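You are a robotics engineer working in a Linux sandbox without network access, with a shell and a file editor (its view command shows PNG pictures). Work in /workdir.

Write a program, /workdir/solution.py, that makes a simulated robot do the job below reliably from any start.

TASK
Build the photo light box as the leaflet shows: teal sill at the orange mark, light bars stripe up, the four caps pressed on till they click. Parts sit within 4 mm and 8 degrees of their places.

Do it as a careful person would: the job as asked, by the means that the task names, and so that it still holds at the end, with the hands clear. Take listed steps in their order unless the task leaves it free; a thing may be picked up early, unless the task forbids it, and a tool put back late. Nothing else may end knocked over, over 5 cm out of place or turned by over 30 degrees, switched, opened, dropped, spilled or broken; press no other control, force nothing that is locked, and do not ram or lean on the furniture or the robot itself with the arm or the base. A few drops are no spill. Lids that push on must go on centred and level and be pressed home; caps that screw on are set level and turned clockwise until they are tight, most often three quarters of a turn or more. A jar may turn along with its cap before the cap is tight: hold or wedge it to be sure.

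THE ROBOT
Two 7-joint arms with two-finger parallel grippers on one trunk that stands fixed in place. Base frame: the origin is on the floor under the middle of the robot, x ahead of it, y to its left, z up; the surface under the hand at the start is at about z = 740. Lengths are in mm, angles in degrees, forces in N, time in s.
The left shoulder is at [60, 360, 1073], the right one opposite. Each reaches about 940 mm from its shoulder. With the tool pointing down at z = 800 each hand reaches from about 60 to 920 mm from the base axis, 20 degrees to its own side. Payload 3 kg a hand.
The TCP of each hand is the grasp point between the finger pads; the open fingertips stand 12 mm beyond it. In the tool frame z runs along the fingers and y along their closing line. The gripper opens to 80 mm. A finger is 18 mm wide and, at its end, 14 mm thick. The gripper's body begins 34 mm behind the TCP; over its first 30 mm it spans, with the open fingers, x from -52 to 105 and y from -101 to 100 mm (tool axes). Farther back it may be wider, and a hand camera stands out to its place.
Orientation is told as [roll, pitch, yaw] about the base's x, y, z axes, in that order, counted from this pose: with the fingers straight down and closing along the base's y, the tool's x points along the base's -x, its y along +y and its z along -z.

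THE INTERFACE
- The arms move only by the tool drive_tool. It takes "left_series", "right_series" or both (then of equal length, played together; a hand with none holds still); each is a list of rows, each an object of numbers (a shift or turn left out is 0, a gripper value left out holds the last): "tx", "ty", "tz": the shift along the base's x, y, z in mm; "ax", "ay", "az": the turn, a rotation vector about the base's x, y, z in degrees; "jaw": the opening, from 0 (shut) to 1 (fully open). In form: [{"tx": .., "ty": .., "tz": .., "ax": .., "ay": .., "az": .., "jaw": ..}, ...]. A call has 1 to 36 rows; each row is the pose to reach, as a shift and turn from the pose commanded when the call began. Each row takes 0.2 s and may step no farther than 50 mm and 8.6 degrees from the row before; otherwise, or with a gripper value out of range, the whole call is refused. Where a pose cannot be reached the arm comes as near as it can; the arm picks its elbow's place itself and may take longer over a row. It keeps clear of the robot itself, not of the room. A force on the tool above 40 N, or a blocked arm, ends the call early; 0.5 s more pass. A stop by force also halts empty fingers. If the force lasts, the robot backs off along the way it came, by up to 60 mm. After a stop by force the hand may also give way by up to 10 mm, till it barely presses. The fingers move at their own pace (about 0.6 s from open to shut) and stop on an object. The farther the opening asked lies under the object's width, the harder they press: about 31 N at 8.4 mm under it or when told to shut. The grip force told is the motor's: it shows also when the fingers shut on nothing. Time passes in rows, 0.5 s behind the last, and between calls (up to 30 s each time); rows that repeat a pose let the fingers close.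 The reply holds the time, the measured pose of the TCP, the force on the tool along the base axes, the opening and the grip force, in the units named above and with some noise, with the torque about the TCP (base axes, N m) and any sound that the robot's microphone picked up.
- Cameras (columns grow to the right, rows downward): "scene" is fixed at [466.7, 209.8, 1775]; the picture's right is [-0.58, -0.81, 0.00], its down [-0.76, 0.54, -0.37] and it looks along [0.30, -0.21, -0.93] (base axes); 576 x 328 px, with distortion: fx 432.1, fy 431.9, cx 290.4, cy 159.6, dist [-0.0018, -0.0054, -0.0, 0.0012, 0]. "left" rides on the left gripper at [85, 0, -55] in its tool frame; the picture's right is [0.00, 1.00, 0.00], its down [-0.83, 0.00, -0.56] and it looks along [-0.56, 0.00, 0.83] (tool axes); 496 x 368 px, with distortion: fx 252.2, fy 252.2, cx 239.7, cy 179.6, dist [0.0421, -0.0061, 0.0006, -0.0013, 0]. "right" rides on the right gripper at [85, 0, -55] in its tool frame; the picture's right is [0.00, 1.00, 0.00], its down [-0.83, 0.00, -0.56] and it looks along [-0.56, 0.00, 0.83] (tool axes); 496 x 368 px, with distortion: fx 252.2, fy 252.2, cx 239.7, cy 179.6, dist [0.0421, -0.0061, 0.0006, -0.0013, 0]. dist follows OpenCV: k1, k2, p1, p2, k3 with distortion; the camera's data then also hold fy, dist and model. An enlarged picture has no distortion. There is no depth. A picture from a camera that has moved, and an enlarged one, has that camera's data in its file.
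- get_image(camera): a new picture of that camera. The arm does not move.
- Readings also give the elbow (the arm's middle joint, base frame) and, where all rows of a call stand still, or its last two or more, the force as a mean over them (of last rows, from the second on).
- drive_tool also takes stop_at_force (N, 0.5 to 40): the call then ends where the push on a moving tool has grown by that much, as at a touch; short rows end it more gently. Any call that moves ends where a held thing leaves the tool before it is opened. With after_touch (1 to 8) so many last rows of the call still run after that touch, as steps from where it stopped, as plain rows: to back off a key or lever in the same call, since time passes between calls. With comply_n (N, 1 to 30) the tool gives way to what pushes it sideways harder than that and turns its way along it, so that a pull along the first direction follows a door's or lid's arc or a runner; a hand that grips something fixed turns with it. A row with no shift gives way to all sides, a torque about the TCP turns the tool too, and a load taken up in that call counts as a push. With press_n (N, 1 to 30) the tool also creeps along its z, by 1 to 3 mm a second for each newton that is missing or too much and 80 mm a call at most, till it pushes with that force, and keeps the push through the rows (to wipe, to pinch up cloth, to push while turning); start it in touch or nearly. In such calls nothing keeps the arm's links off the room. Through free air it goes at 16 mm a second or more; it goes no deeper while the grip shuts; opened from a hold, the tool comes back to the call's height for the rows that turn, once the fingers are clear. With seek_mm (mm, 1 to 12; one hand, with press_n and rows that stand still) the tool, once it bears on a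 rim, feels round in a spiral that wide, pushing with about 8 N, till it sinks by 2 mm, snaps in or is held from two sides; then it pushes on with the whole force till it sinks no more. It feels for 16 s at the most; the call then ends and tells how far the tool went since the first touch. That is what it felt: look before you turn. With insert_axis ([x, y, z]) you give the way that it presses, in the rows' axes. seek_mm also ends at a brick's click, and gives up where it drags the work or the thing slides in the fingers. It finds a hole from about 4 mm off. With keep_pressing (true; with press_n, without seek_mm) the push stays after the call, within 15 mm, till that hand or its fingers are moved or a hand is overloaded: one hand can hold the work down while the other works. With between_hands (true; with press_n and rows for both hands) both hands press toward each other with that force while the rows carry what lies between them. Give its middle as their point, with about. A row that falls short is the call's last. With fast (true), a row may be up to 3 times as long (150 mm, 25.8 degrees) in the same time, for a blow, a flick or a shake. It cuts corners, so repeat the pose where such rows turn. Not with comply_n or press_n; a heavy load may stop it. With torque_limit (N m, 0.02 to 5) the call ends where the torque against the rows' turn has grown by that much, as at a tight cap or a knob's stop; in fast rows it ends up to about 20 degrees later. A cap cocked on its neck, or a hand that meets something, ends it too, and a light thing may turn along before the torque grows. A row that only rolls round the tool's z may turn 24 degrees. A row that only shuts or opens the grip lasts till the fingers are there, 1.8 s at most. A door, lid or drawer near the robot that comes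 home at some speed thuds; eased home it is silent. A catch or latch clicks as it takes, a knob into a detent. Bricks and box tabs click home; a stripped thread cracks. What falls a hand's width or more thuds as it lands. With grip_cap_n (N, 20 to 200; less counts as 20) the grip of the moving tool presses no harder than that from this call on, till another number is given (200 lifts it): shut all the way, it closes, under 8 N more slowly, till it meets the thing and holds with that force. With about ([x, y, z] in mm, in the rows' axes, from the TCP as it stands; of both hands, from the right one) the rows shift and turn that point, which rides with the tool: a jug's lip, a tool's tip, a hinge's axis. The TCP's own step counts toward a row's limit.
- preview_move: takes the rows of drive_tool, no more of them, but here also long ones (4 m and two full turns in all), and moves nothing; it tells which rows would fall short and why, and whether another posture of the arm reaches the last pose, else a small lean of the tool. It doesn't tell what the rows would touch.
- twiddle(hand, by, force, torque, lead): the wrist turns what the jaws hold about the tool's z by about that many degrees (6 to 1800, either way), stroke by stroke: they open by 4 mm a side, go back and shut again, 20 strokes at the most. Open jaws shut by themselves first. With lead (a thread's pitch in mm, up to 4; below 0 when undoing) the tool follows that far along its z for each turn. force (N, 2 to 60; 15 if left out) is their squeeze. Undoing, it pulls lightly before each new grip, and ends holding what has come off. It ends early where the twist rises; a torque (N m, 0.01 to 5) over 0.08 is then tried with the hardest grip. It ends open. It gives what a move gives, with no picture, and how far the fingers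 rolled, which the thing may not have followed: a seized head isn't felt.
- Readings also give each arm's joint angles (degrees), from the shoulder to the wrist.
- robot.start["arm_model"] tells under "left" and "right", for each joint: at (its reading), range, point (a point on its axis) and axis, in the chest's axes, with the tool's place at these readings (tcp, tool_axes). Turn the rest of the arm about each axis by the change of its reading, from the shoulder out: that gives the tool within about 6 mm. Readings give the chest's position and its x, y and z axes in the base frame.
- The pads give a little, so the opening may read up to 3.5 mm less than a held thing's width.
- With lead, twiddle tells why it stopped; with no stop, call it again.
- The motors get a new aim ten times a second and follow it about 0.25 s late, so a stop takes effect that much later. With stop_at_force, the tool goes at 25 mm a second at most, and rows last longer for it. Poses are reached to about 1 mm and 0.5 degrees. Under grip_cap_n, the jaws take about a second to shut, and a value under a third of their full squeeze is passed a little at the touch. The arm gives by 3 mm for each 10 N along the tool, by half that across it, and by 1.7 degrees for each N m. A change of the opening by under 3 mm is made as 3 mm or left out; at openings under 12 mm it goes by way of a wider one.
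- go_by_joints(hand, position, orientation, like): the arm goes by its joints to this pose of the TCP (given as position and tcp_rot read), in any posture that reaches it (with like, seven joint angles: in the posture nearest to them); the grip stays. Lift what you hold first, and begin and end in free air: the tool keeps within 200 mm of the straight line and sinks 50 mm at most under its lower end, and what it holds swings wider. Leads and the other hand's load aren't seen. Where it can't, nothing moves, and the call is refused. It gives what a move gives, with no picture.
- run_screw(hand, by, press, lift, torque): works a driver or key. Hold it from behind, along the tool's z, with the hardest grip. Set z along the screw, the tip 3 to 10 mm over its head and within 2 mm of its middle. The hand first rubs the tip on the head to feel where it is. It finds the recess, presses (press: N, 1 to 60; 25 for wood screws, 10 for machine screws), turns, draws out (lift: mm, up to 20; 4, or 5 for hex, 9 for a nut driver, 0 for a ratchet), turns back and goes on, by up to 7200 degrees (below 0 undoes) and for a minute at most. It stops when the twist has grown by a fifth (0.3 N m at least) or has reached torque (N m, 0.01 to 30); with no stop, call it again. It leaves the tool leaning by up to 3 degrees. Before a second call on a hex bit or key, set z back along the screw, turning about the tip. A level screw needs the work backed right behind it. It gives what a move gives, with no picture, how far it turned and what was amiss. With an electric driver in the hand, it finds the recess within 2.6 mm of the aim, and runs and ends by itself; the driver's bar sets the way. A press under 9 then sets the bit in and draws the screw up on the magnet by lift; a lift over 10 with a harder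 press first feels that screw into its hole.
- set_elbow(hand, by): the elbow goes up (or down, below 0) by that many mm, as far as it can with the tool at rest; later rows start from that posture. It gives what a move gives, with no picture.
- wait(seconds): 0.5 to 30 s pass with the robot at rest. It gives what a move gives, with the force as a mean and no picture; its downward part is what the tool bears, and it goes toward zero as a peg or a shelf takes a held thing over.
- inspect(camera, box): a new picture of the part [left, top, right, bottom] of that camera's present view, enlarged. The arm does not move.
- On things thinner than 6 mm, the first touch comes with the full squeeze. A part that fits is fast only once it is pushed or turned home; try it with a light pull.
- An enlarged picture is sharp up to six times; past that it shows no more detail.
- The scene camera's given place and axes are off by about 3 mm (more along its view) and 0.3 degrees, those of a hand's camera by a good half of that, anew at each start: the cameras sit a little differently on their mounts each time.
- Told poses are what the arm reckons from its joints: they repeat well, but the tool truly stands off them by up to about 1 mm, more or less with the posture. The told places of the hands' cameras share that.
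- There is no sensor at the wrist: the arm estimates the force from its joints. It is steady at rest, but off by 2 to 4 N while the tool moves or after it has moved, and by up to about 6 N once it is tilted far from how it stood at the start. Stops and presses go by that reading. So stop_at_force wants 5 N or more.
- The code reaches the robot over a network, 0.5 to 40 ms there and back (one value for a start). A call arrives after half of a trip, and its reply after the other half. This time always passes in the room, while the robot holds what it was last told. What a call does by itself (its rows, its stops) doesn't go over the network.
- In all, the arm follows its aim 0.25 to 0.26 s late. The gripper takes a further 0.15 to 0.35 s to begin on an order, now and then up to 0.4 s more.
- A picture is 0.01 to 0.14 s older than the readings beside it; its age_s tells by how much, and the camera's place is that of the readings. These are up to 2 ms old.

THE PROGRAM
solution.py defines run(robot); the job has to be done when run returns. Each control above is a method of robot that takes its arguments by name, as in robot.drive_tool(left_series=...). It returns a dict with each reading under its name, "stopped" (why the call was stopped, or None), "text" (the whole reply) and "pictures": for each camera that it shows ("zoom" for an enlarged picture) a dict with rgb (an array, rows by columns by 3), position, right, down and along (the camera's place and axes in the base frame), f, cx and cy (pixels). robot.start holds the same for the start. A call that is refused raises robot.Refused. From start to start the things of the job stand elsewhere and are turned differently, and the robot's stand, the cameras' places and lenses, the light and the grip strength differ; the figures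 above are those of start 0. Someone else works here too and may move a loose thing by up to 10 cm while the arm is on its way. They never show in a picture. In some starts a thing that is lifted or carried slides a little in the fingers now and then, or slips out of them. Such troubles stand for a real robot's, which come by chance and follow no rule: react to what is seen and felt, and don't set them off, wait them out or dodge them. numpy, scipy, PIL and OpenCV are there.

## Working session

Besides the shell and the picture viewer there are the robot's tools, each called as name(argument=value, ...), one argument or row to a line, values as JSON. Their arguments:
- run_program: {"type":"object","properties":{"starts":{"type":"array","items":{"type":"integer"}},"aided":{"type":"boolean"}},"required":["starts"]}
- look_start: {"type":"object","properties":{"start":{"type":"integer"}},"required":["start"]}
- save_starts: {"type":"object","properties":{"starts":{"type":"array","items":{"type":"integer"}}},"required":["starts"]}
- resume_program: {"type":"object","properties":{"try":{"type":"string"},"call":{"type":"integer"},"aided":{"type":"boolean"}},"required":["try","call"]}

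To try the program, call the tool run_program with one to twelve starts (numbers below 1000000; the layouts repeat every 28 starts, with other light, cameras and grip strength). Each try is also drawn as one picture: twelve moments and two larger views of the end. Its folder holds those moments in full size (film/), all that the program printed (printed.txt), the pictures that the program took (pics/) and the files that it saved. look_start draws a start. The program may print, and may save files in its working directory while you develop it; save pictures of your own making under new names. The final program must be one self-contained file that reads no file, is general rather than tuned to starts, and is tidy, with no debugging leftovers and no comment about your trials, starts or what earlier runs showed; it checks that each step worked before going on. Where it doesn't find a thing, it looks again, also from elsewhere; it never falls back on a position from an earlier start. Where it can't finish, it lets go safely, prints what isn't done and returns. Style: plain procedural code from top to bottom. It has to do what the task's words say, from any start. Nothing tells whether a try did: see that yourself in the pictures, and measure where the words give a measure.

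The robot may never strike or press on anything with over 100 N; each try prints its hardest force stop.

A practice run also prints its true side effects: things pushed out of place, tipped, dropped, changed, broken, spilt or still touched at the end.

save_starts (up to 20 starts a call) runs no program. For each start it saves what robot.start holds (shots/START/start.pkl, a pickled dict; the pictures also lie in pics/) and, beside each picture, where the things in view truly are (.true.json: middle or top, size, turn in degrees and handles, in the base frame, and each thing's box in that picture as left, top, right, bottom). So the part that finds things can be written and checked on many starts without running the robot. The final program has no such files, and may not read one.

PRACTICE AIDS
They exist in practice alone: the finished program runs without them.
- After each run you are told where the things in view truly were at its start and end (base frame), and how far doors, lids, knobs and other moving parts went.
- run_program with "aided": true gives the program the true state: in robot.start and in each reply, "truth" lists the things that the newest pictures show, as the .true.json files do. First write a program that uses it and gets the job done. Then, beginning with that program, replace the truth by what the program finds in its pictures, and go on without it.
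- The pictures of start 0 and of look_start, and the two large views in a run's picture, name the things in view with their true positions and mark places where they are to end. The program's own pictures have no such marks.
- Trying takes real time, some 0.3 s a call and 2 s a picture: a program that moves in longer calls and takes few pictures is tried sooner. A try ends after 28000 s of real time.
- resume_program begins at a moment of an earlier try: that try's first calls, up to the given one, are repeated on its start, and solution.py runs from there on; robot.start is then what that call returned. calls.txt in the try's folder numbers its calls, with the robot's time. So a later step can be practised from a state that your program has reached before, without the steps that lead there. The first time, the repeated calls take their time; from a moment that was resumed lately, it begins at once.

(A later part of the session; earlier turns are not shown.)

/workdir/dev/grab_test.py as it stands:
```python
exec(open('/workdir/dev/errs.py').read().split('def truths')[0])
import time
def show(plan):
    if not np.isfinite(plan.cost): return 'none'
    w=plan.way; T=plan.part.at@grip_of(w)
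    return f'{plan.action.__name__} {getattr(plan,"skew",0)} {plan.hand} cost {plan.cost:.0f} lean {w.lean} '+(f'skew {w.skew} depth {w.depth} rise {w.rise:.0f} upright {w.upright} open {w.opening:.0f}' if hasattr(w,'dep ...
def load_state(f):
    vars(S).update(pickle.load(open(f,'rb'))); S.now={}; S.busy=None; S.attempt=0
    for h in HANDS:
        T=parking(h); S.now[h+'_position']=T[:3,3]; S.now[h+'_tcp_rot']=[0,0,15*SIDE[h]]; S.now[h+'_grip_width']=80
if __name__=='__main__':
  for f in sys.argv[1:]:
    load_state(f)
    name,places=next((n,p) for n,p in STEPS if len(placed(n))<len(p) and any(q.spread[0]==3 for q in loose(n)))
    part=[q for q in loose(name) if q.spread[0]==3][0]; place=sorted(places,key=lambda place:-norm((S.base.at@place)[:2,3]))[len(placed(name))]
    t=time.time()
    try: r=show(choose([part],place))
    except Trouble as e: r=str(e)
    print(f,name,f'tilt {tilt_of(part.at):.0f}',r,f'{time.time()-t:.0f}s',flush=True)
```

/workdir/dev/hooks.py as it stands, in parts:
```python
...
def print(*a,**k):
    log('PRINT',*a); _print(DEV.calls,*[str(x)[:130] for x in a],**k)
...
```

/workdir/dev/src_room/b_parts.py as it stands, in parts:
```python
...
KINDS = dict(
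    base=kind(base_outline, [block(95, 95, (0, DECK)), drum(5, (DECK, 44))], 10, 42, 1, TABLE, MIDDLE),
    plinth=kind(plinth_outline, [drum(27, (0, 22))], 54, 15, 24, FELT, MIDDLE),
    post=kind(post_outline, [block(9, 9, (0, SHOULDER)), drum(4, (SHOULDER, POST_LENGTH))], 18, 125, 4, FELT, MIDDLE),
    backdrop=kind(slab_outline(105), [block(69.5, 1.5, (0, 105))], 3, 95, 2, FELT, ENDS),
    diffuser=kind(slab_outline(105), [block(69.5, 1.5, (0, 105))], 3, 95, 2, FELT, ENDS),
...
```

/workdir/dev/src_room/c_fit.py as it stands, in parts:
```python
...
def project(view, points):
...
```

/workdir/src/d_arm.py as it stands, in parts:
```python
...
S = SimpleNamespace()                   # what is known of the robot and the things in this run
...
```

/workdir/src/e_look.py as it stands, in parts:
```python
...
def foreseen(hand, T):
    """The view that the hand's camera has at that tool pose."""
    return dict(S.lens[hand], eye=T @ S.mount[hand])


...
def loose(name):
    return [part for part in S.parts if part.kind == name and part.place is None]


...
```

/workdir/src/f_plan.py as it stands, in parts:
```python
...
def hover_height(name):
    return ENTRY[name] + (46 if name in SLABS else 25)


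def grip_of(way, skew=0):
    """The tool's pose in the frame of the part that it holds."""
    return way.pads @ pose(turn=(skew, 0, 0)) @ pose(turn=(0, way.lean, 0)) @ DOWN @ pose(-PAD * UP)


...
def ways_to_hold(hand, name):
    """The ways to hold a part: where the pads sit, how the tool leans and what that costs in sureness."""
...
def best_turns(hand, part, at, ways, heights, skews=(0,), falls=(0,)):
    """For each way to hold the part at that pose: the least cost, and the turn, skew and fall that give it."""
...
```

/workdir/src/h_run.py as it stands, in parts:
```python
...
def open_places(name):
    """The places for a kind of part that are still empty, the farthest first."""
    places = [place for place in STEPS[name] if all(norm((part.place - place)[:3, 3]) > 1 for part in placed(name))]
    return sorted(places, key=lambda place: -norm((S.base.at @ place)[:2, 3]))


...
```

View /tmp/m.png

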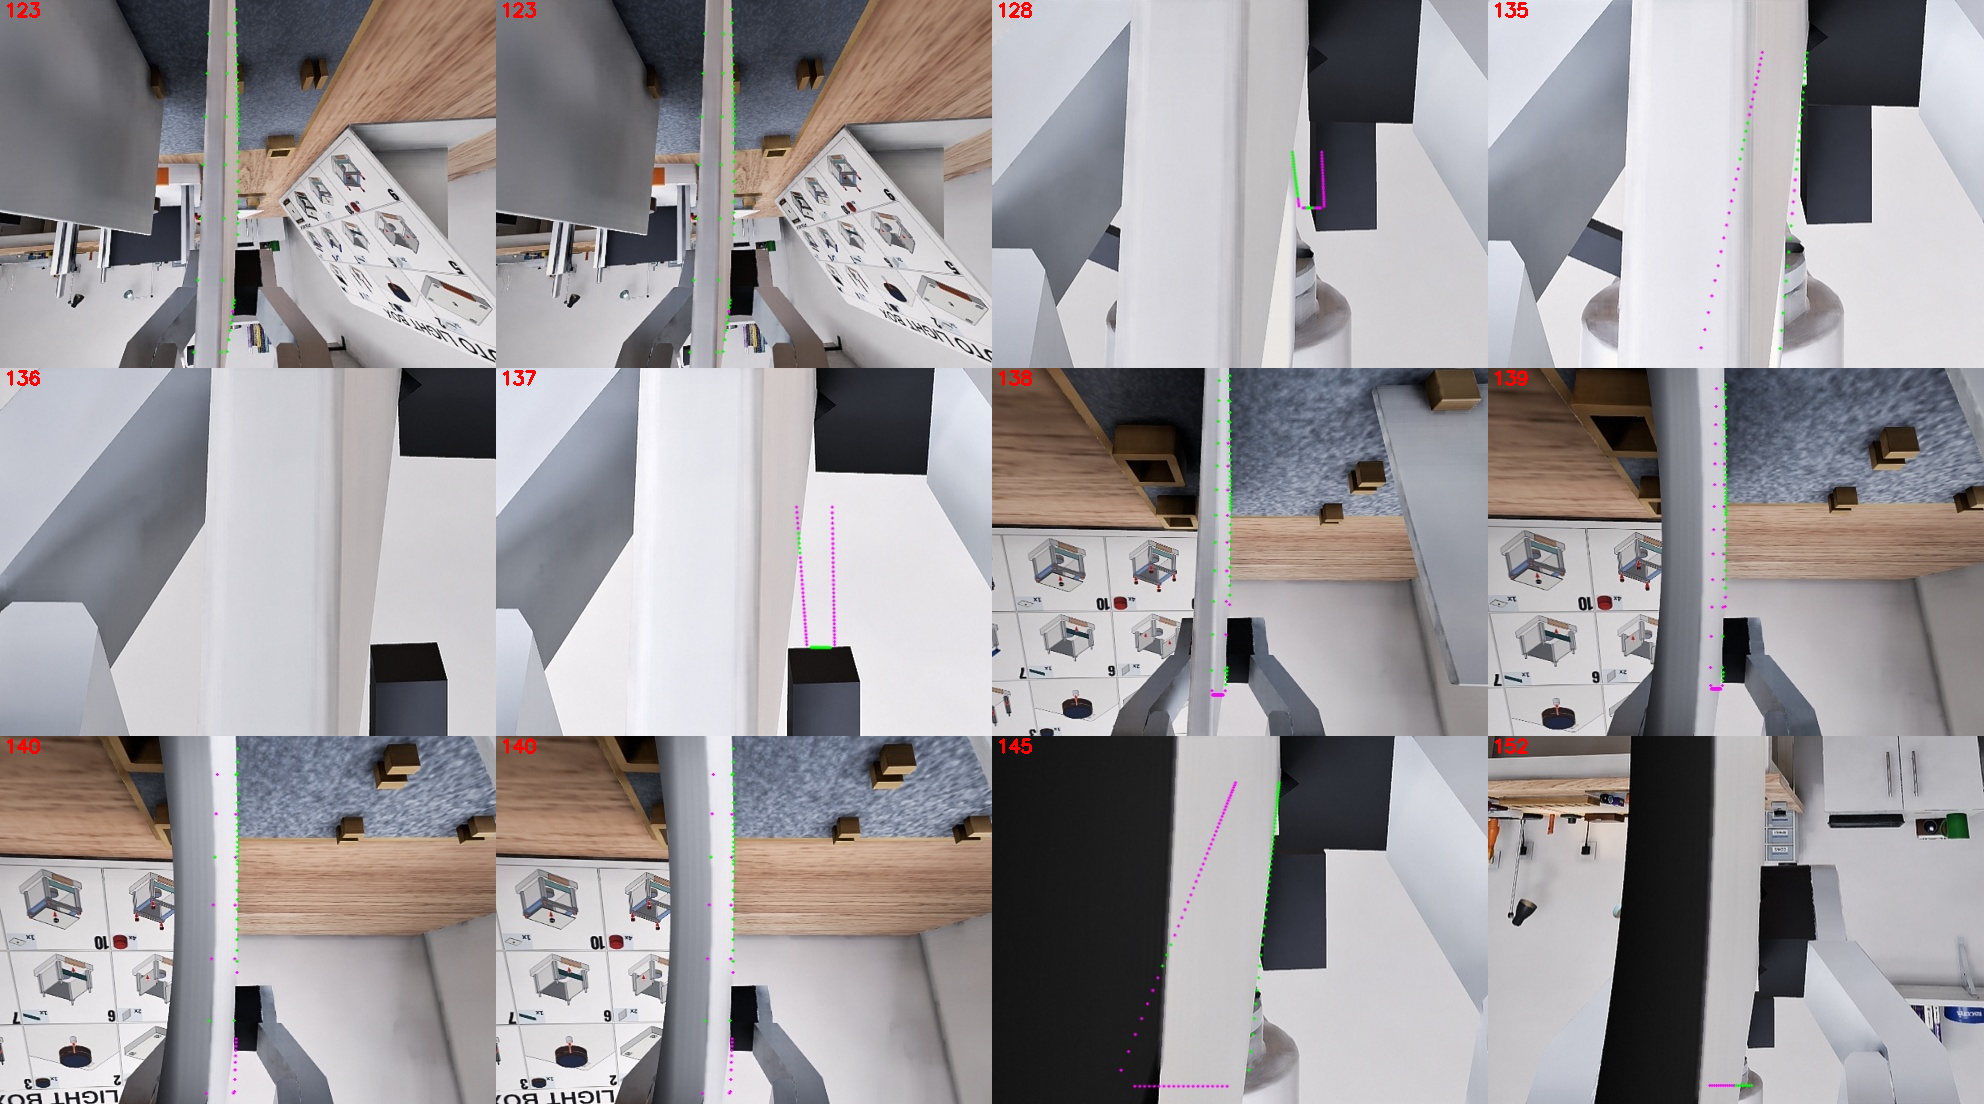

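```bash
cd /workdir && cat runs/07[1-9]*/log.txt | grep -E "^PLAN (backdrop|diffuser|sill)" | sed 's/\[ */[/' | awk '{print ($2=="sill"?"sill":"panel"),$5,$6,$8}' | sort | uniq -c | sort -k2,2 -k3,3n | awk '{printf "%s:%s %s %s %s | ",$1,$2,$3,$4,$5} NR%5==0{print ""}'; echo; cat > dev/slabways.py <<'E'
exec(open('/workdir/dev/grab_test.py').read().split("if __name__")[0])
load_state(sys.argv[1]); name=sys.argv[2]; place=open_places(name)[0]
for hand in S.hands:
  for part in loose(name):
    ways=ways_to_hold(hand,name); top=hover_height(name)
    pc,_=best_turns(hand,part,part.at,ways,(0,30,60),(0,-4,4,-8,8,-12,12,-16,16))
    qc,pl=best_turns(hand,part,S.base.at@place,ways,(0,top/2,top),falls=(0,5,10,15,20,25,30,40,50))
    c=pc+qc+[w.cost for w in ways]
    for i in np.argsort(c)[:8]:
        if not np.isfinite(c[i]): break
        w=ways[i]; v=foreseen(hand,grip_of(w)); H=2*KINDS[name].solids[0][1][2]
        print(hand,part.at[:2,3].round(),f'{c[i]:.1f} lean {w.lean}',w.pads[:3,3],'eye',v['eye'][:3,3].round(),'corner px',project(v,[(-69.5,0,H)]).round(),pl[i][2])
E
python3 dev/slabways.py runs/079_start3022/state_307.pkl diffuser
```

```text
1:panel -40 [0. 99.] | 1:panel -20 [-15. 99.] | 1:panel -20 [-30. 95.] | 1:panel -20 [-30. 99.] | 1:panel -10 [-15. 95.] | 
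10:panel -10 [-15. 83.] | 1:panel 0 [-30. 89.] | 1:panel 0 [0. 95.] | 2:panel 0 [-15. 95.] | 2:panel 0 [-30. 83.] | 
2:panel 0 [-30. 95.] | 8:panel 0 [-15. 83.] | 66:panel 0 [0. 83.] | 1:panel 10 [-15. 83.] | 1:panel 40 [45. 99.] | 
1:sill 0 [-15. 23.] | 1:sill 0 [-30. 23.] | 22:sill 10 [-30. 23.] | 1:sill 20 [-45. 23.] | 2:sill 20 [-15. 23.] | 
6:sill 20 [-30. 23.] | 
left [763. 200.] 14.7 lean -40 [ 0.  0. 99.] eye [-103.    3.   90.] corner px [[210. 405.]] 0
left [763. 200.] 17.5 lean -40 [ 0.  0. 95.] eye [-103.    3.   86.] corner px [[208. 455.]] 10
left [763. 200.] 17.6 lean -40 [-15.   0.  99.] eye [-118.    3.   90.] corner px [[220. 351.]] 10
left [763. 200.] 18.5 lean -40 [-15.   0.  95.] eye [-118.    3.   86.] corner px [[219. 381.]] 15
left [763. 200.] 19.5 lean -30 [-30.   0.  99.] eye [-133.    3.  108.] corner px [[225. 291.]] 20
left [763. 200.] 19.9 lean -30 [-45.   0.  99.] eye [-148.    3.  108.] corner px [[228. 294.]] 15
left [763. 200.] 19.9 lean -30 [-30.   0.  95.] eye [-133.    3.  104.] corner px [[225. 311.]] 20
left [763. 200.] 20.0 lean 30 [30.  0. 99.] eye [-14.   3. 192.] corner px [[230. -10.]] 20
left [818. 201.] 14.7 lean -40 [ 0.  0. 99.] eye [-103.    3.   90.] corner px [[210. 405.]] 0
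left [818. 201.] 17.5 lean -40 [ 0.  0. 95.] eye [-103.    3.   86.] corner px [[208. 455.]] 10
left [818. 201.] 17.5 lean -40 [-15.   0.  99.] eye [-118.    3.   90.] corner px [[220. 351.]] 10
left [818. 201.] 18.6 lean -40 [-15.   0.  95.] eye [-118.    3.   86.] corner px [[219. 381.]] 15
left [818. 201.] 19.5 lean -30 [-30.   0.  99.] eye [-133.    3.  108.] corner px [[225. 291.]] 20
left [818. 201.] 19.9 lean -30 [-45.   0.  99.] eye [-148.    3.  108.] corner px [[228. 294.]] 15
left [818. 201.] 19.9 lean -30 [-30.   0.  95.] eye [-133.    3.  104.] corner px [[225. 311.]] 20
left [818. 201.] 20.0 lean -30 [-45.   0.  95.] eye [-148.    3.  104.] corner px [[228. 310.]] 20
right [763. 200.] 26.3 lean 40 [45.  0. 99.] eye [ 18.  -1. 197.] corner px [[243. -16.]] 20
right [763. 200.] 26.3 lean -40 [-45.   0.  99.] eye [-146.   -1.   89.] corner px [[245. 314.]] 20
right [763. 200.] 26.4 lean -30 [-45.   0.  99.] eye [-147.   -1.  107.] corner px [[245. 297.]] 15
right [763. 200.] 26.6 lean 40 [45.  0. 95.] eye [ 18.  -1. 193.] corner px [[243. -26.]] 25
right [763. 200.] 26.6 lean -30 [-45.   0.  95.] eye [-147.   -1.  103.] corner px [[245. 314.]] 20
right [763. 200.] 26.6 lean -40 [-45.   0.  95.] eye [-146.   -1.   85.] corner px [[245. 331.]] 25
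right [763. 200.] 27.0 lean 30 [45.  0. 99.] eye [  1.  -1. 191.] corner px [[244. -65.]] 15
right [763. 200.] 27.2 lean 30 [45.  0. 95.] eye [  1.  -1. 187.] corner px [[244. -77.]] 20
```

```bash
cd /workdir; cat dev/build.sh; wc -l src/*.py; cat src/f_plan.py
```

```text
#!/bin/bash
cd /workdir; cat src/*.py > solution.py
for f in "$@"; do cat $f >> solution.py; done
python3 -c "import runpy;assert 'run' in runpy.run_path('solution.py');print('built')"
python3 -m pyflakes solution.py 2>/dev/null | grep -v "redefinition\|imported but" | head
    10 src/a_doc.py
   120 src/a_geom.py
   170 src/b_parts.py
   141 src/c_fit.py
   299 src/d_arm.py
   345 src/e_look.py
   214 src/e_lost.py
   377 src/f_plan.py
   491 src/g_build.py
   137 src/h_run.py
  2304 total
# ---------------------------------------------------------------- choosing a hand and a grip

# How far above its place a part first meets something.
ENTRY = dict(base=0, plinth=12, post=SOCKET_DEPTH, backdrop=POST_TOP - DECK, diffuser=POST_TOP - DECK,
             sill=POST_TOP - DECK, rail=27.5, bar=19.5, cap=9.5, roof=15)
DOUBTFUL = 200                          # the cost of a grip that is tried only where nothing else helps
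TIPPED = ("plinth", "post", "cap")      # these can be tipped up between the fingers when they have fallen over
ELBOW_ROOM = 280                        # how near to a fallen post a standing one may be in the way of an arm


def open_width(name, skew=0):
    return KINDS[name].width + (16 if name in SLABS else 14 + abs(skew) / 2)


def hover_height(name):
    return ENTRY[name] + (46 if name in SLABS else 25)


def grip_of(way, skew=0):
    """The tool's pose in the frame of the part that it holds."""
    return way.pads @ pose(turn=(skew, 0, 0)) @ pose(turn=(0, way.lean, 0)) @ DOWN @ pose(-PAD * UP)


def dip_of(lean):
    """How much lower the fingertips' corners come when the tool leans about the pads."""
    return 9.5 * np.sin(np.radians(abs(lean))) - PAD_TIP * (1 - np.cos(np.radians(lean)))


def ways_to_hold(hand, name):
    """The ways to hold a part: where the pads sit, how the tool leans and what that costs in sureness."""
    tall = name in SLABS or name == "post"
    ways = []
    for lean in (0, -10, 10, -20, 20, -30, 30) + (-40, 40, -45, 45, -50, 50) * (name != "roof"):
        dip = dip_of(lean)
        levels = (0, 6 + dip, 9) if name in BEAMS else (-12, -6, 0, 4) if name in PANELS else dict(
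            sill=(0, 4), post=(0,)).get(name, (dip,))
        for along, higher, yaw in product((0, -15, 15, -30, 30, -45, 45) if name in SLABS + BEAMS else (0,), levels,
                                          range(0, 180, 15) if name == "roof" else (0,)):
            cost = (lean / (20 if tall else 12)) ** 2 + (along / 30) ** 2 + (higher - levels[0]) / 4
            pads = flat((along, 0, KINDS[name].grip_height + higher), yaw)
            ways.append(SimpleNamespace(pads=pads, lean=lean, cost=cost))
    tools = np.array([grip_of(way) for way in ways])
    room = gaps(tools[:, None] @ np.array([s[0] for s in PALM]), np.array([s[1] for s in PALM]), KINDS[name].solids)
    for way, T in zip(ways, tools):
        view = foreseen(hand, T)
        way.cost += 3 * (not inside(view, project(view, KINDS[name].tips), 12).any())
    return [way for way, gap in zip(ways, room) if gap > 2]


def strain(hand, tools, heights):
    """What it costs the arm to stand at these heights above these tool poses."""
    cost = np.zeros(len(tools))
    for height in heights:
        span, twist, _, _ = posture(hand, raised(tools, height))
        here = (np.maximum(span - STRETCH_LIMIT + 30, 0) / 20) ** 2 + (np.maximum(np.abs(twist) - 135, 0) / 15) ** 2
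        here += 0.002 * np.abs(twist - 45 * SIDE[hand])
        cost = np.maximum(cost, np.where((span < STRETCH_LIMIT) & (np.abs(twist) < TWIST_LIMIT - 4), here, np.inf))
    return cost


def way_out(pads):
    """The direction, as near to upward as may be, in which open fingers leave a part from these pads."""
    return unit(UP - pads[..., 2:3, 1] * pads[..., :3, 1])


def crowding(hand, part, tools, heights, out=UP, width=None):
    """What it costs to come so near to other things with open fingers; with a plate, nothing else may get between."""
    width = width or open_width(part.kind)
    gap = np.min([clearance(hand, raised(raised(tools, h, out), 4), width, leave_out=[part]) for h in heights], 0)
    jaws = raised(tools, min(heights), out)[:, None] @ pose(PAD * UP)
    caught = gaps(jaws, np.array([(10, width / 2, 8)]), part_solids([part]) * (part.kind in SLABS)) < 0
    return np.where((gap > 3) & ~caught, (np.maximum(12 - gap, 0) / 4) ** 2, np.inf)


def whim(count):
    """Costs drawn by lot, so that a step that has failed is tried in other ways."""
    return np.random.default_rng(S.attempt).uniform(0, 4 * max(S.attempt - 1, 0), count)


def best_turns(hand, part, at, ways, heights, skews=(0,), falls=(0,)):
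    """For each way to hold the part at that pose: the least cost, and the turn, skew and fall that give it."""
    turns = KINDS[part.kind].turns
    options = [(spun(360 * k / turns), skew) for k in range(turns) for skew in skews]
    tools = np.array([at @ turn @ grip_of(way, skew) for way in ways for turn, skew in options])
    out = way_out(np.array([at @ turn @ way.pads for way in ways for turn, _ in options]))
    base = np.tile([skew ** 2 / max(1.5 * max(skews), 1) for _, skew in options], len(ways))
    base += strain(hand, tools, heights) + whim(len(tools)) + (tools[:, 2, 1] / 0.15) ** 2 * (turns == 24)
    costs = np.full((len(tools), len(falls)), np.inf)
    usable = np.isfinite(base) & (tools[:, 2, 2] < -0.5)
    for column, fall in enumerate(falls if usable.any() else ()):
        costs[usable, column] = base[usable] + fall / 3 + 3 * (fall > 0) + crowding(
            hand, part, tools[usable], {max(h, fall) for h in heights}, out[usable], open_width(part.kind, max(skews)))
    costs = costs.reshape(len(ways), -1)
    return costs.min(1), [options[i // len(falls)] + (falls[i % len(falls)],) for i in costs.argmin(1)]


def plan_for(hand, part, place, afresh=False):
    """The best way for that hand to bring the part to a place on the base: from where it is, or from a fresh grip."""
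    name = part.kind
    ways = ways_to_hold(hand, name)
    skews = (0, -4, 4, -8, 8, -12, 12, -16, 16) if name in SLABS else (0,)
    falls = (0, 5, 10, 15, 20, 25, 30, 40, 50) if name in SLABS else (0,)
    top = hover_height(name)
    pick_cost, picks = best_turns(hand, part, part.at, ways, (0, 30, 60), skews)
    place_cost, places = best_turns(hand, part, S.base.at @ place, ways, (0, top / 2, top), falls=falls)
    cost = np.array([way.cost for way in ways]) + (0 if afresh else pick_cost) + place_cost
    best = cost.argmin()
    return SimpleNamespace(action=fetch, cost=cost[best], hand=hand, part=part, way=ways[best], tries=0,
                           pick_turn=picks[best][0], skew=picks[best][1], place=place @ places[best][0],
                           fall=places[best][2])


def fallen(part):
    return tilt_of(part.at) > 50


def fallen_posts():
    return [post for post in loose("post") if fallen(post)]


def over_base(part):
    return np.abs((inv(S.base.at) @ part.at @ KINDS[part.kind].solids[0][0])[:2, 3]).max() < 95


def distance_to(part, poses):
    return norm((poses - part.at @ KINDS[part.kind].solids[0][0])[..., :2, 3])


def free_spot(hand, part, grips, pitches=(0,), room=14):
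    """The best place on a tray for the part, pitched by one of these angles, that allows these grips; and its cost."""
    middle, half, _ = KINDS[part.kind].solids[0]
    half = half + (room - 14, 0, 0)
    lies = [pose(turn=(0, pitch, 0)) for pitch in pitches]
    lies = [raised(lie, np.abs(lie[2, :3]) @ half + S.base.at[2, 3] - TABLE) @ inv(middle) for lie in lies]
    spots = []
    for name, tray in S.trays.items():
        low, high = np.array([TRAYS[name]["x"], TRAYS[name]["y"]]).T
        poses = np.array([flat((x, y, 0), yaw) for x in range(low[0], high[0], 22) for y in range(low[1], high[1], 22)
                          for yaw in range(0, 360, 45)])
        poses = (poses[:, None] @ lies).reshape(-1, 4, 4)
        centres, extent = (poses @ middle)[:, :2, 3], np.abs(poses[:, :2, :3]) @ half + 10
        poses = tray @ poses[((centres - extent > low) & (centres + extent < high)).all(1)]
        spots += list(poses[gaps((poses @ middle)[:, None], half[None], S.holders + part_solids([part])) > 14])
    spots = np.reshape(spots, (-1, 4, 4))
    for post in () if fallen(part) else fallen_posts():
        spots = spots[distance_to(post, spots) > ELBOW_ROOM]
    cost = norm(spots[:, :3, 3] - part.at[:3, 3]) / 200 + 1 - (spots @ grips[0])[:, :3, 0] @ (part.at @ grips[0])[:3, 0]
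    for grip in grips:
        cost += np.where((spots @ grip)[:, 2, 2] < -0.4, strain(hand, spots @ grip, (0, 60)), np.inf)
    spots, cost = spots[np.isfinite(cost)], cost[np.isfinite(cost)]
    if not len(spots):
        return part.origin, np.inf
    cost += sum(crowding(hand, part, spots @ grip, (0,)) for grip in grips)
    return spots[cost.argmin()], cost.min()


def slanted(height, lean, back, cost=0, pitches=(0,), then=(), roll=0):
    """A way to hold a part from any side; pitches: how it is put down; then: the grips that are to follow."""
    pads = pose(height * UP + put(pose(turn=(0, lean, 0)), back * UP), (roll, 0, 0))
    return SimpleNamespace(pads=pads, lean=lean, cost=cost + back / 3, pitches=pitches, then=list(then))


def ways_to_right(part):
    """The ways to tip a fallen part up by a quarter turn, or else to lay it down where that can be done."""
    post = part.kind == "post"
    height = KINDS["post"].grip_height if post else KINDS[part.kind].solids[0][0][2, 3]
    sides = [(s, back) for s in SIGNS for back in range(3, 10 if part.kind == "cap" else 13, 3)]
    if tilt_of(part.at) > 135:
        tipping = grip_of(slanted(height, -135, 9))
        return [slanted(height, s * 135, back, 0, (-s * 108,)) for s, back in sides] + [
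            slanted(height, s * lean, back, 66 - lean / 5, (180,), [spun(90 + s * 90) @ tipping])
            for s, back in sides for lean in range(140, 181, 10)]
    tipping = grip_of(slanted(height, -55 if post else -45, 9))
    holds = [(along, lean, 0) for lean in range(50, 131, 10) for along in (range(10, 126, 15) if post else (height,))]
    return [slanted(height, s * lean, back, lean / 20, (0,) if post else (-s * 18,))
            for s, back in sides for lean in ((45, 55, 65) if post else (45,))] + [
        slanted(along, s * lean, back, 30 + abs(lean - 90) / 5, (-s * 90,), [spun(90 + s * 90) @ tipping], roll)
        for s, back in sides for along, lean, roll in holds + [(height, 90, 90)] * (not post)]


def plan_to_shift(hand, part, skews=(0,)):
    """The best way for that hand to put the part down in the open, nearer to upright if it has fallen over."""
    ways = ways_to_right(part) if fallen(part) else [
        SimpleNamespace(**vars(way), pitches=(0,), then=[]) for way in ways_to_hold(hand, part.kind)]
    costs, picks = best_turns(hand, part, part.at, ways, (0, 30, 60), skews)
    costs += [way.cost for way in ways]
    best = SimpleNamespace(cost=np.inf)
    for index in np.argsort(costs):
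        if costs[index] + 5 >= best.cost:
            break
        spot, cost = free_spot(hand, part, [grip_of(ways[index])] + ways[index].then, ways[index].pitches)
        if costs[index] + cost < best.cost:
            best = SimpleNamespace(action=fetch, cost=costs[index] + cost, hand=hand, part=part, way=ways[index],
                                   pick_turn=picks[index][0], skew=picks[index][1], place=None, spot=spot)
    return best


def sides_of(name):
    """Frames in the middle of a box-shaped part, turned in all 24 ways, with its half sizes along their axes."""
    middle, half, _ = KINDS[name].solids[0]
    frames = [middle @ pose(turn=turn) for turn in Rotation.create_group("O").as_rotvec(degrees=True)]
    return [(frame, (half @ np.abs(frame[:3, :3])).round(1)) for frame in frames]


def ways_to_grab(part):
    """The ways to take a plate or a beam by any edge from above, with the fingers askew to it if need be."""
    ways = []
    for (frame, (length, width, height)), skew, lean in product(
            sides_of(part.kind), range(-65, 66, 5), (0, -20, 20, -40, 40)):
        askew, plate, lying = pose(turn=(skew, 0, 0)), width < 2, part.at @ frame
        axes, gain = lying @ askew @ pose(turn=(0, lean, 0)), (lying @ askew - lying)[2, 2]
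        if width > 15 or axes[2, 2] < 0.55 or (gain < -0.05 if plate else abs(skew) > 30):
            continue
        upright = frame[2, 2] > 0.5 or (frame[2, 2] < -0.5 and part.kind != "bar")
        cost = (skew / (25 if plate else 12)) ** 2 + (lean / 20) ** 2 + 12 * (not upright)
        for along, depth in product(np.unique(np.linspace(-1, 1, 7) * max(length - 14, 0)),
                                    (3, 6) if height < 2 else (7, 12, 17)):
            edge, bite, slope = frame @ pose((along, 0, height)), depth + dip_of(lean), np.tan(np.radians(skew))
            ways.append(SimpleNamespace(
                edge=edge, skew=skew, lean=lean, depth=depth, upright=upright, rise=2 * height * gain * plate,
                pads=edge @ askew @ pose((0, (0.8 - bite / 2) * slope, PAD_TIP - depth)),
                opening=2 * width + (bite + 2) * abs(slope) + 11,
                cost=cost + (along / 30) ** 2 + 60 / depth + DOUBTFUL * (depth < 12 and abs(skew) > 50)))
    return ways


def same_poses(name):
    """The turns of a plate or a beam that leave it as it was."""
    middle = KINDS[name].solids[0][0]
    turns = [(0, 0, 0), (0, 0, 180)] + [(180, 0, 0), (0, 180, 0)] * (name != "bar")
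    return [middle @ pose(turn=turn) @ inv(middle) for turn in turns]


def meeting(giver, part, held, taken):
    """Where to hold a part for the other hand, so that both tools lean alike toward each other; and what it costs."""
    at, a, b = np.eye(4), held[:3, 2], taken[:3, 2]
    at[:3, :3] = Rotation.align_vectors([unit(np.array([0.3, 0, -1])), (0, -SIDE[giver], 0)],
                                        [unit(a + b), unit(a - b)])[0].as_matrix()
    middle = np.r_[np.clip(S.base.at[0, 3], 450, 660), np.clip(part.origin[1, 3], -120, 120), TABLE + 310]
    at[:3, 3] = middle - put(at, (held + taken)[:3, 3] / 2)
    hand = PALM + finger_solids(50)
    gap = gaps(*arm_boxes(giver, (at @ held)[None], hand), moved(at @ taken, hand))[0]
    cost = strain(giver, (at @ held)[None], (0,))[0] + strain(other_hand(giver), (at @ taken)[None], (0,))[0]
    return at, cost - a @ b + (30 - gap) / 5 if gap > 8 else np.inf


def upper_grips(name):
    return [turn @ pose(KINDS[name].grip_height * UP) @ DOWN @ pose(-PAD * UP) for turn in same_poses(name)]


def end_grip(hand, part, held):
    """The least cost of lending a part to the other hand and taking it back upright, and that hand's grip."""
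    half = KINDS[part.kind].solids[0][1]
    ends = [grip_of(SimpleNamespace(pads=frame @ pose((s * (length - 16), 0, height - 10 - 6 * abs(s))), lean=45 * s))
            for frame, (length, width, height) in sides_of(part.kind) if width == half.min() and height == half.max()
            for s in (SIGNS if length > 20 else (0,))]
    costs = [meeting(hand, part, held, end)[1] + min(
        meeting(other_hand(hand), part, end, grip)[1] for grip in upper_grips(part.kind)) for end in ends]
    return min(costs), ends[np.argmin(costs)]


def plan_to_grab(hand, part, place):
    """The best way for that hand to take a plate or a beam however it lies."""
    best, ways = SimpleNamespace(cost=np.inf), ways_to_grab(part)
    then = plan_for(hand, part, place, afresh=True) if part.kind in SLABS else SimpleNamespace(cost=0)
    tools = np.array([part.at @ grip_of(way) for way in ways])
    costs = strain(hand, tools, (0, 60)) + [way.cost + then.cost for way in ways] + whim(len(ways))
    costs[clearance(hand, raised(tools, 4), 10, leave_out=[part]) < -4] = np.inf
    for index in np.argsort(costs):
        way = ways[index]
        if costs[index] >= best.cost:
            break
        if gaps(*arm_boxes(hand, tools[[index]], PALM), moved(part.at, KINDS[part.kind].solids))[0] > 3:
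            out = way_out(part.at @ way.pads)
            cost = costs[index] + crowding(hand, part, tools[[index]], (0, 25), out, way.opening)[0]
            if cost < best.cost and (way.upright or np.isfinite(end_grip(hand, part, grip_of(way))[0])):
                best = SimpleNamespace(action=salvage, cost=cost, hand=hand, part=part, way=way, place=None,
                                       spot=part.at, then=then)
    return best


def plan_to_take(parts, place):
    """The plan to right a fallen part, else to bring one to the place, else to get one out of where it lies badly."""
    standing = [part for part in parts if not fallen(part)]
    for some, planner in (([part for part in parts if fallen(part) and part.kind in TIPPED], plan_to_shift),
                          (standing, lambda hand, part: plan_for(hand, part, place)),
                          ([part for part in standing if part.kind not in SLABS], plan_to_shift),
                          ([part for part in parts if part.kind in ("post", "cap")],
                           lambda hand, part: plan_to_shift(hand, part, (-20, 20, -40, 40))),
                          ([part for part in parts if part.kind in SLABS + BEAMS],
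                           lambda hand, part: plan_to_grab(hand, part, place))):
        plans = [planner(hand, part) for hand in S.hands for part in some]
        if any(np.isfinite(plan.cost) for plan in plans):
            return min(plans, key=lambda plan: plan.cost)
    return None


def ways_to_touch(part):
    """The ways to rest both fingertips, or one of an open hand, on top of the part; the best first."""
    solid = KINDS[part.kind].solids[0]
    points, normals = skin(solid, 400)
    points = (0.7 * points + 0.3 * normals * dot(points, normals))[normals @ part.at[2, :3] > 0.8]
    points = put(part.at @ solid[0], points[::len(points) // 16 + 1])
    leans = [(0, 0, 0)] + [put(spun(way), (lean, 0, 0)) for lean in (18, 36, 52) for way in range(0, 360, 45)]
    turns = np.array([pose(turn=lean) @ spun(yaw) @ DOWN for lean in leans for yaw in range(0, 360, 20)])
    ways = []
    for hand, side in product(S.hands if len(points) else (), (0, -1, 1)):
        tips = (0, 47 * side, PAD + PAD_TIP) - np.clip(10 * turns[:, 2, :3], -1, 1) * (9.5, 7.5 if side else 14.5, 0)
        tools = np.repeat(turns[None], len(points), 0)
        tools[..., :3, 3] = points[:, None] - np.einsum("nij,nj->ni", turns[:, :3, :3], tips)
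        cost = np.add.outer(2 * norm((points - points.mean(0)) / solid[1].max()), 10 * (1 + turns[:, 2, 2])).ravel()
        tools = tools.reshape(-1, 4, 4)
        cost += strain(hand, tools, (0, 50)) + abs(side) + whim(len(tools))
        for height in (6, 25, 50):
            for some in np.array_split(np.flatnonzero(np.isfinite(cost)), 8):
                cost[some[clearance(hand, raised(tools[some], height), 80 * abs(side)) < 4]] = np.inf
        ways += [SimpleNamespace(cost=cost[k], hand=hand, tool=tools[k], opening=80 * abs(side))
                 for k in np.argsort(cost)[:100] if np.isfinite(cost[k])]
    return sorted(ways, key=lambda way: way.cost)


def settled(part, at):
    """How a part that is let go at that pose comes to lie on what is under it."""
    middle, half, _ = KINDS[part.kind].solids[0]
    place, solids = (at @ middle)[:3, 3], S.furniture[:-1] + part_solids([part])
    poses = np.array([pose(place, (*tilt, 0)) for tilt in product(range(-21, 22, 3), repeat=2)])
    poses = poses @ pose(-place) @ at @ middle
    for step in 16 * 0.5 ** np.arange(7):
        poses = raised(poses, np.where(gaps(poses[:, None], half[None], solids) > 0, -step, step)[:, None])
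    return poses[poses[:, 2, 3].argmin()] @ inv(middle)


def sure(plan):
    return plan is not None and plan.cost < DOUBTFUL


def plan_to_drag(part, place):
    """The plan to draw a part with a fingertip along a free way, to where a hand can take it."""
    start, ways = part.at, ways_to_touch(part)
    middle, half, is_round = KINDS[part.kind].solids[0]
    inward, lengthwise = unit(S.shoulder[nearest_hand(start[:3, 3])] - start[:3, 3]), start[:3, half.argmax()]
    lengthwise = unit(lengthwise * (1, 1, 0) + (1e-3, 0, 0))
    shifts = [put(spun(way), length * lengthwise) for length in (45, 80, 120) for way in np.arange(0, 360, 22.5)]
    for by in sorted(shifts, key=lambda by: norm(by) / 60 - 2 * unit(by) @ inward):
        path = np.array([pose(t * by) for t in np.linspace(0, 1, 9)])
        room = gaps((path @ raised(start, 3) @ middle)[:, None], half[None] * (1 - 0.2 * is_round * (1 - UP)),
                    S.furniture[:-1] + part_solids([part]))
        along = put(inv(S.bench), (path[-1] @ start @ middle)[:3, 3])[0]
        if room.min() < min(room[0], 2) - 1.5 or not S.front < along < S.back + 60:
            continue
        way = next((way for way in ways if in_reach(way.hand, path @ way.tool).all() and clearance(
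            way.hand, raised(path @ way.tool, 2), way.opening, leave_out=[part]).min() > 3), None)
        part.at = settled(part, pose(0.85 * by) @ start) if part.kind in SLABS else pose(0.75 * by) @ start
        helps = way and sure(plan_to_take([part], place))
        part.at = start
        if helps:
            return SimpleNamespace(action=drag, part=part, by=by, **vars(way))
    return None


def choose(parts, place):
    plan = plan_to_take(parts, place)
    for part in parts:
        plan = plan if sure(plan) else plan_to_drag(part, place) or plan
    return plan


def plan_to_clear(part):
    """The plan to put the standing post that is nearest to a fallen one out of the way, out of the base if need be."""
    for post in sorted(loose("post") + placed("post"), key=lambda post: distance_to(part, post.at)):
        if not fallen(post) and distance_to(part, post.at) < ELBOW_ROOM - 10:
            plan = min((plan_to_shift(hand, post) for hand in S.hands), key=lambda plan: plan.cost)
            if np.isfinite(plan.cost):
                return plan
    return None
```

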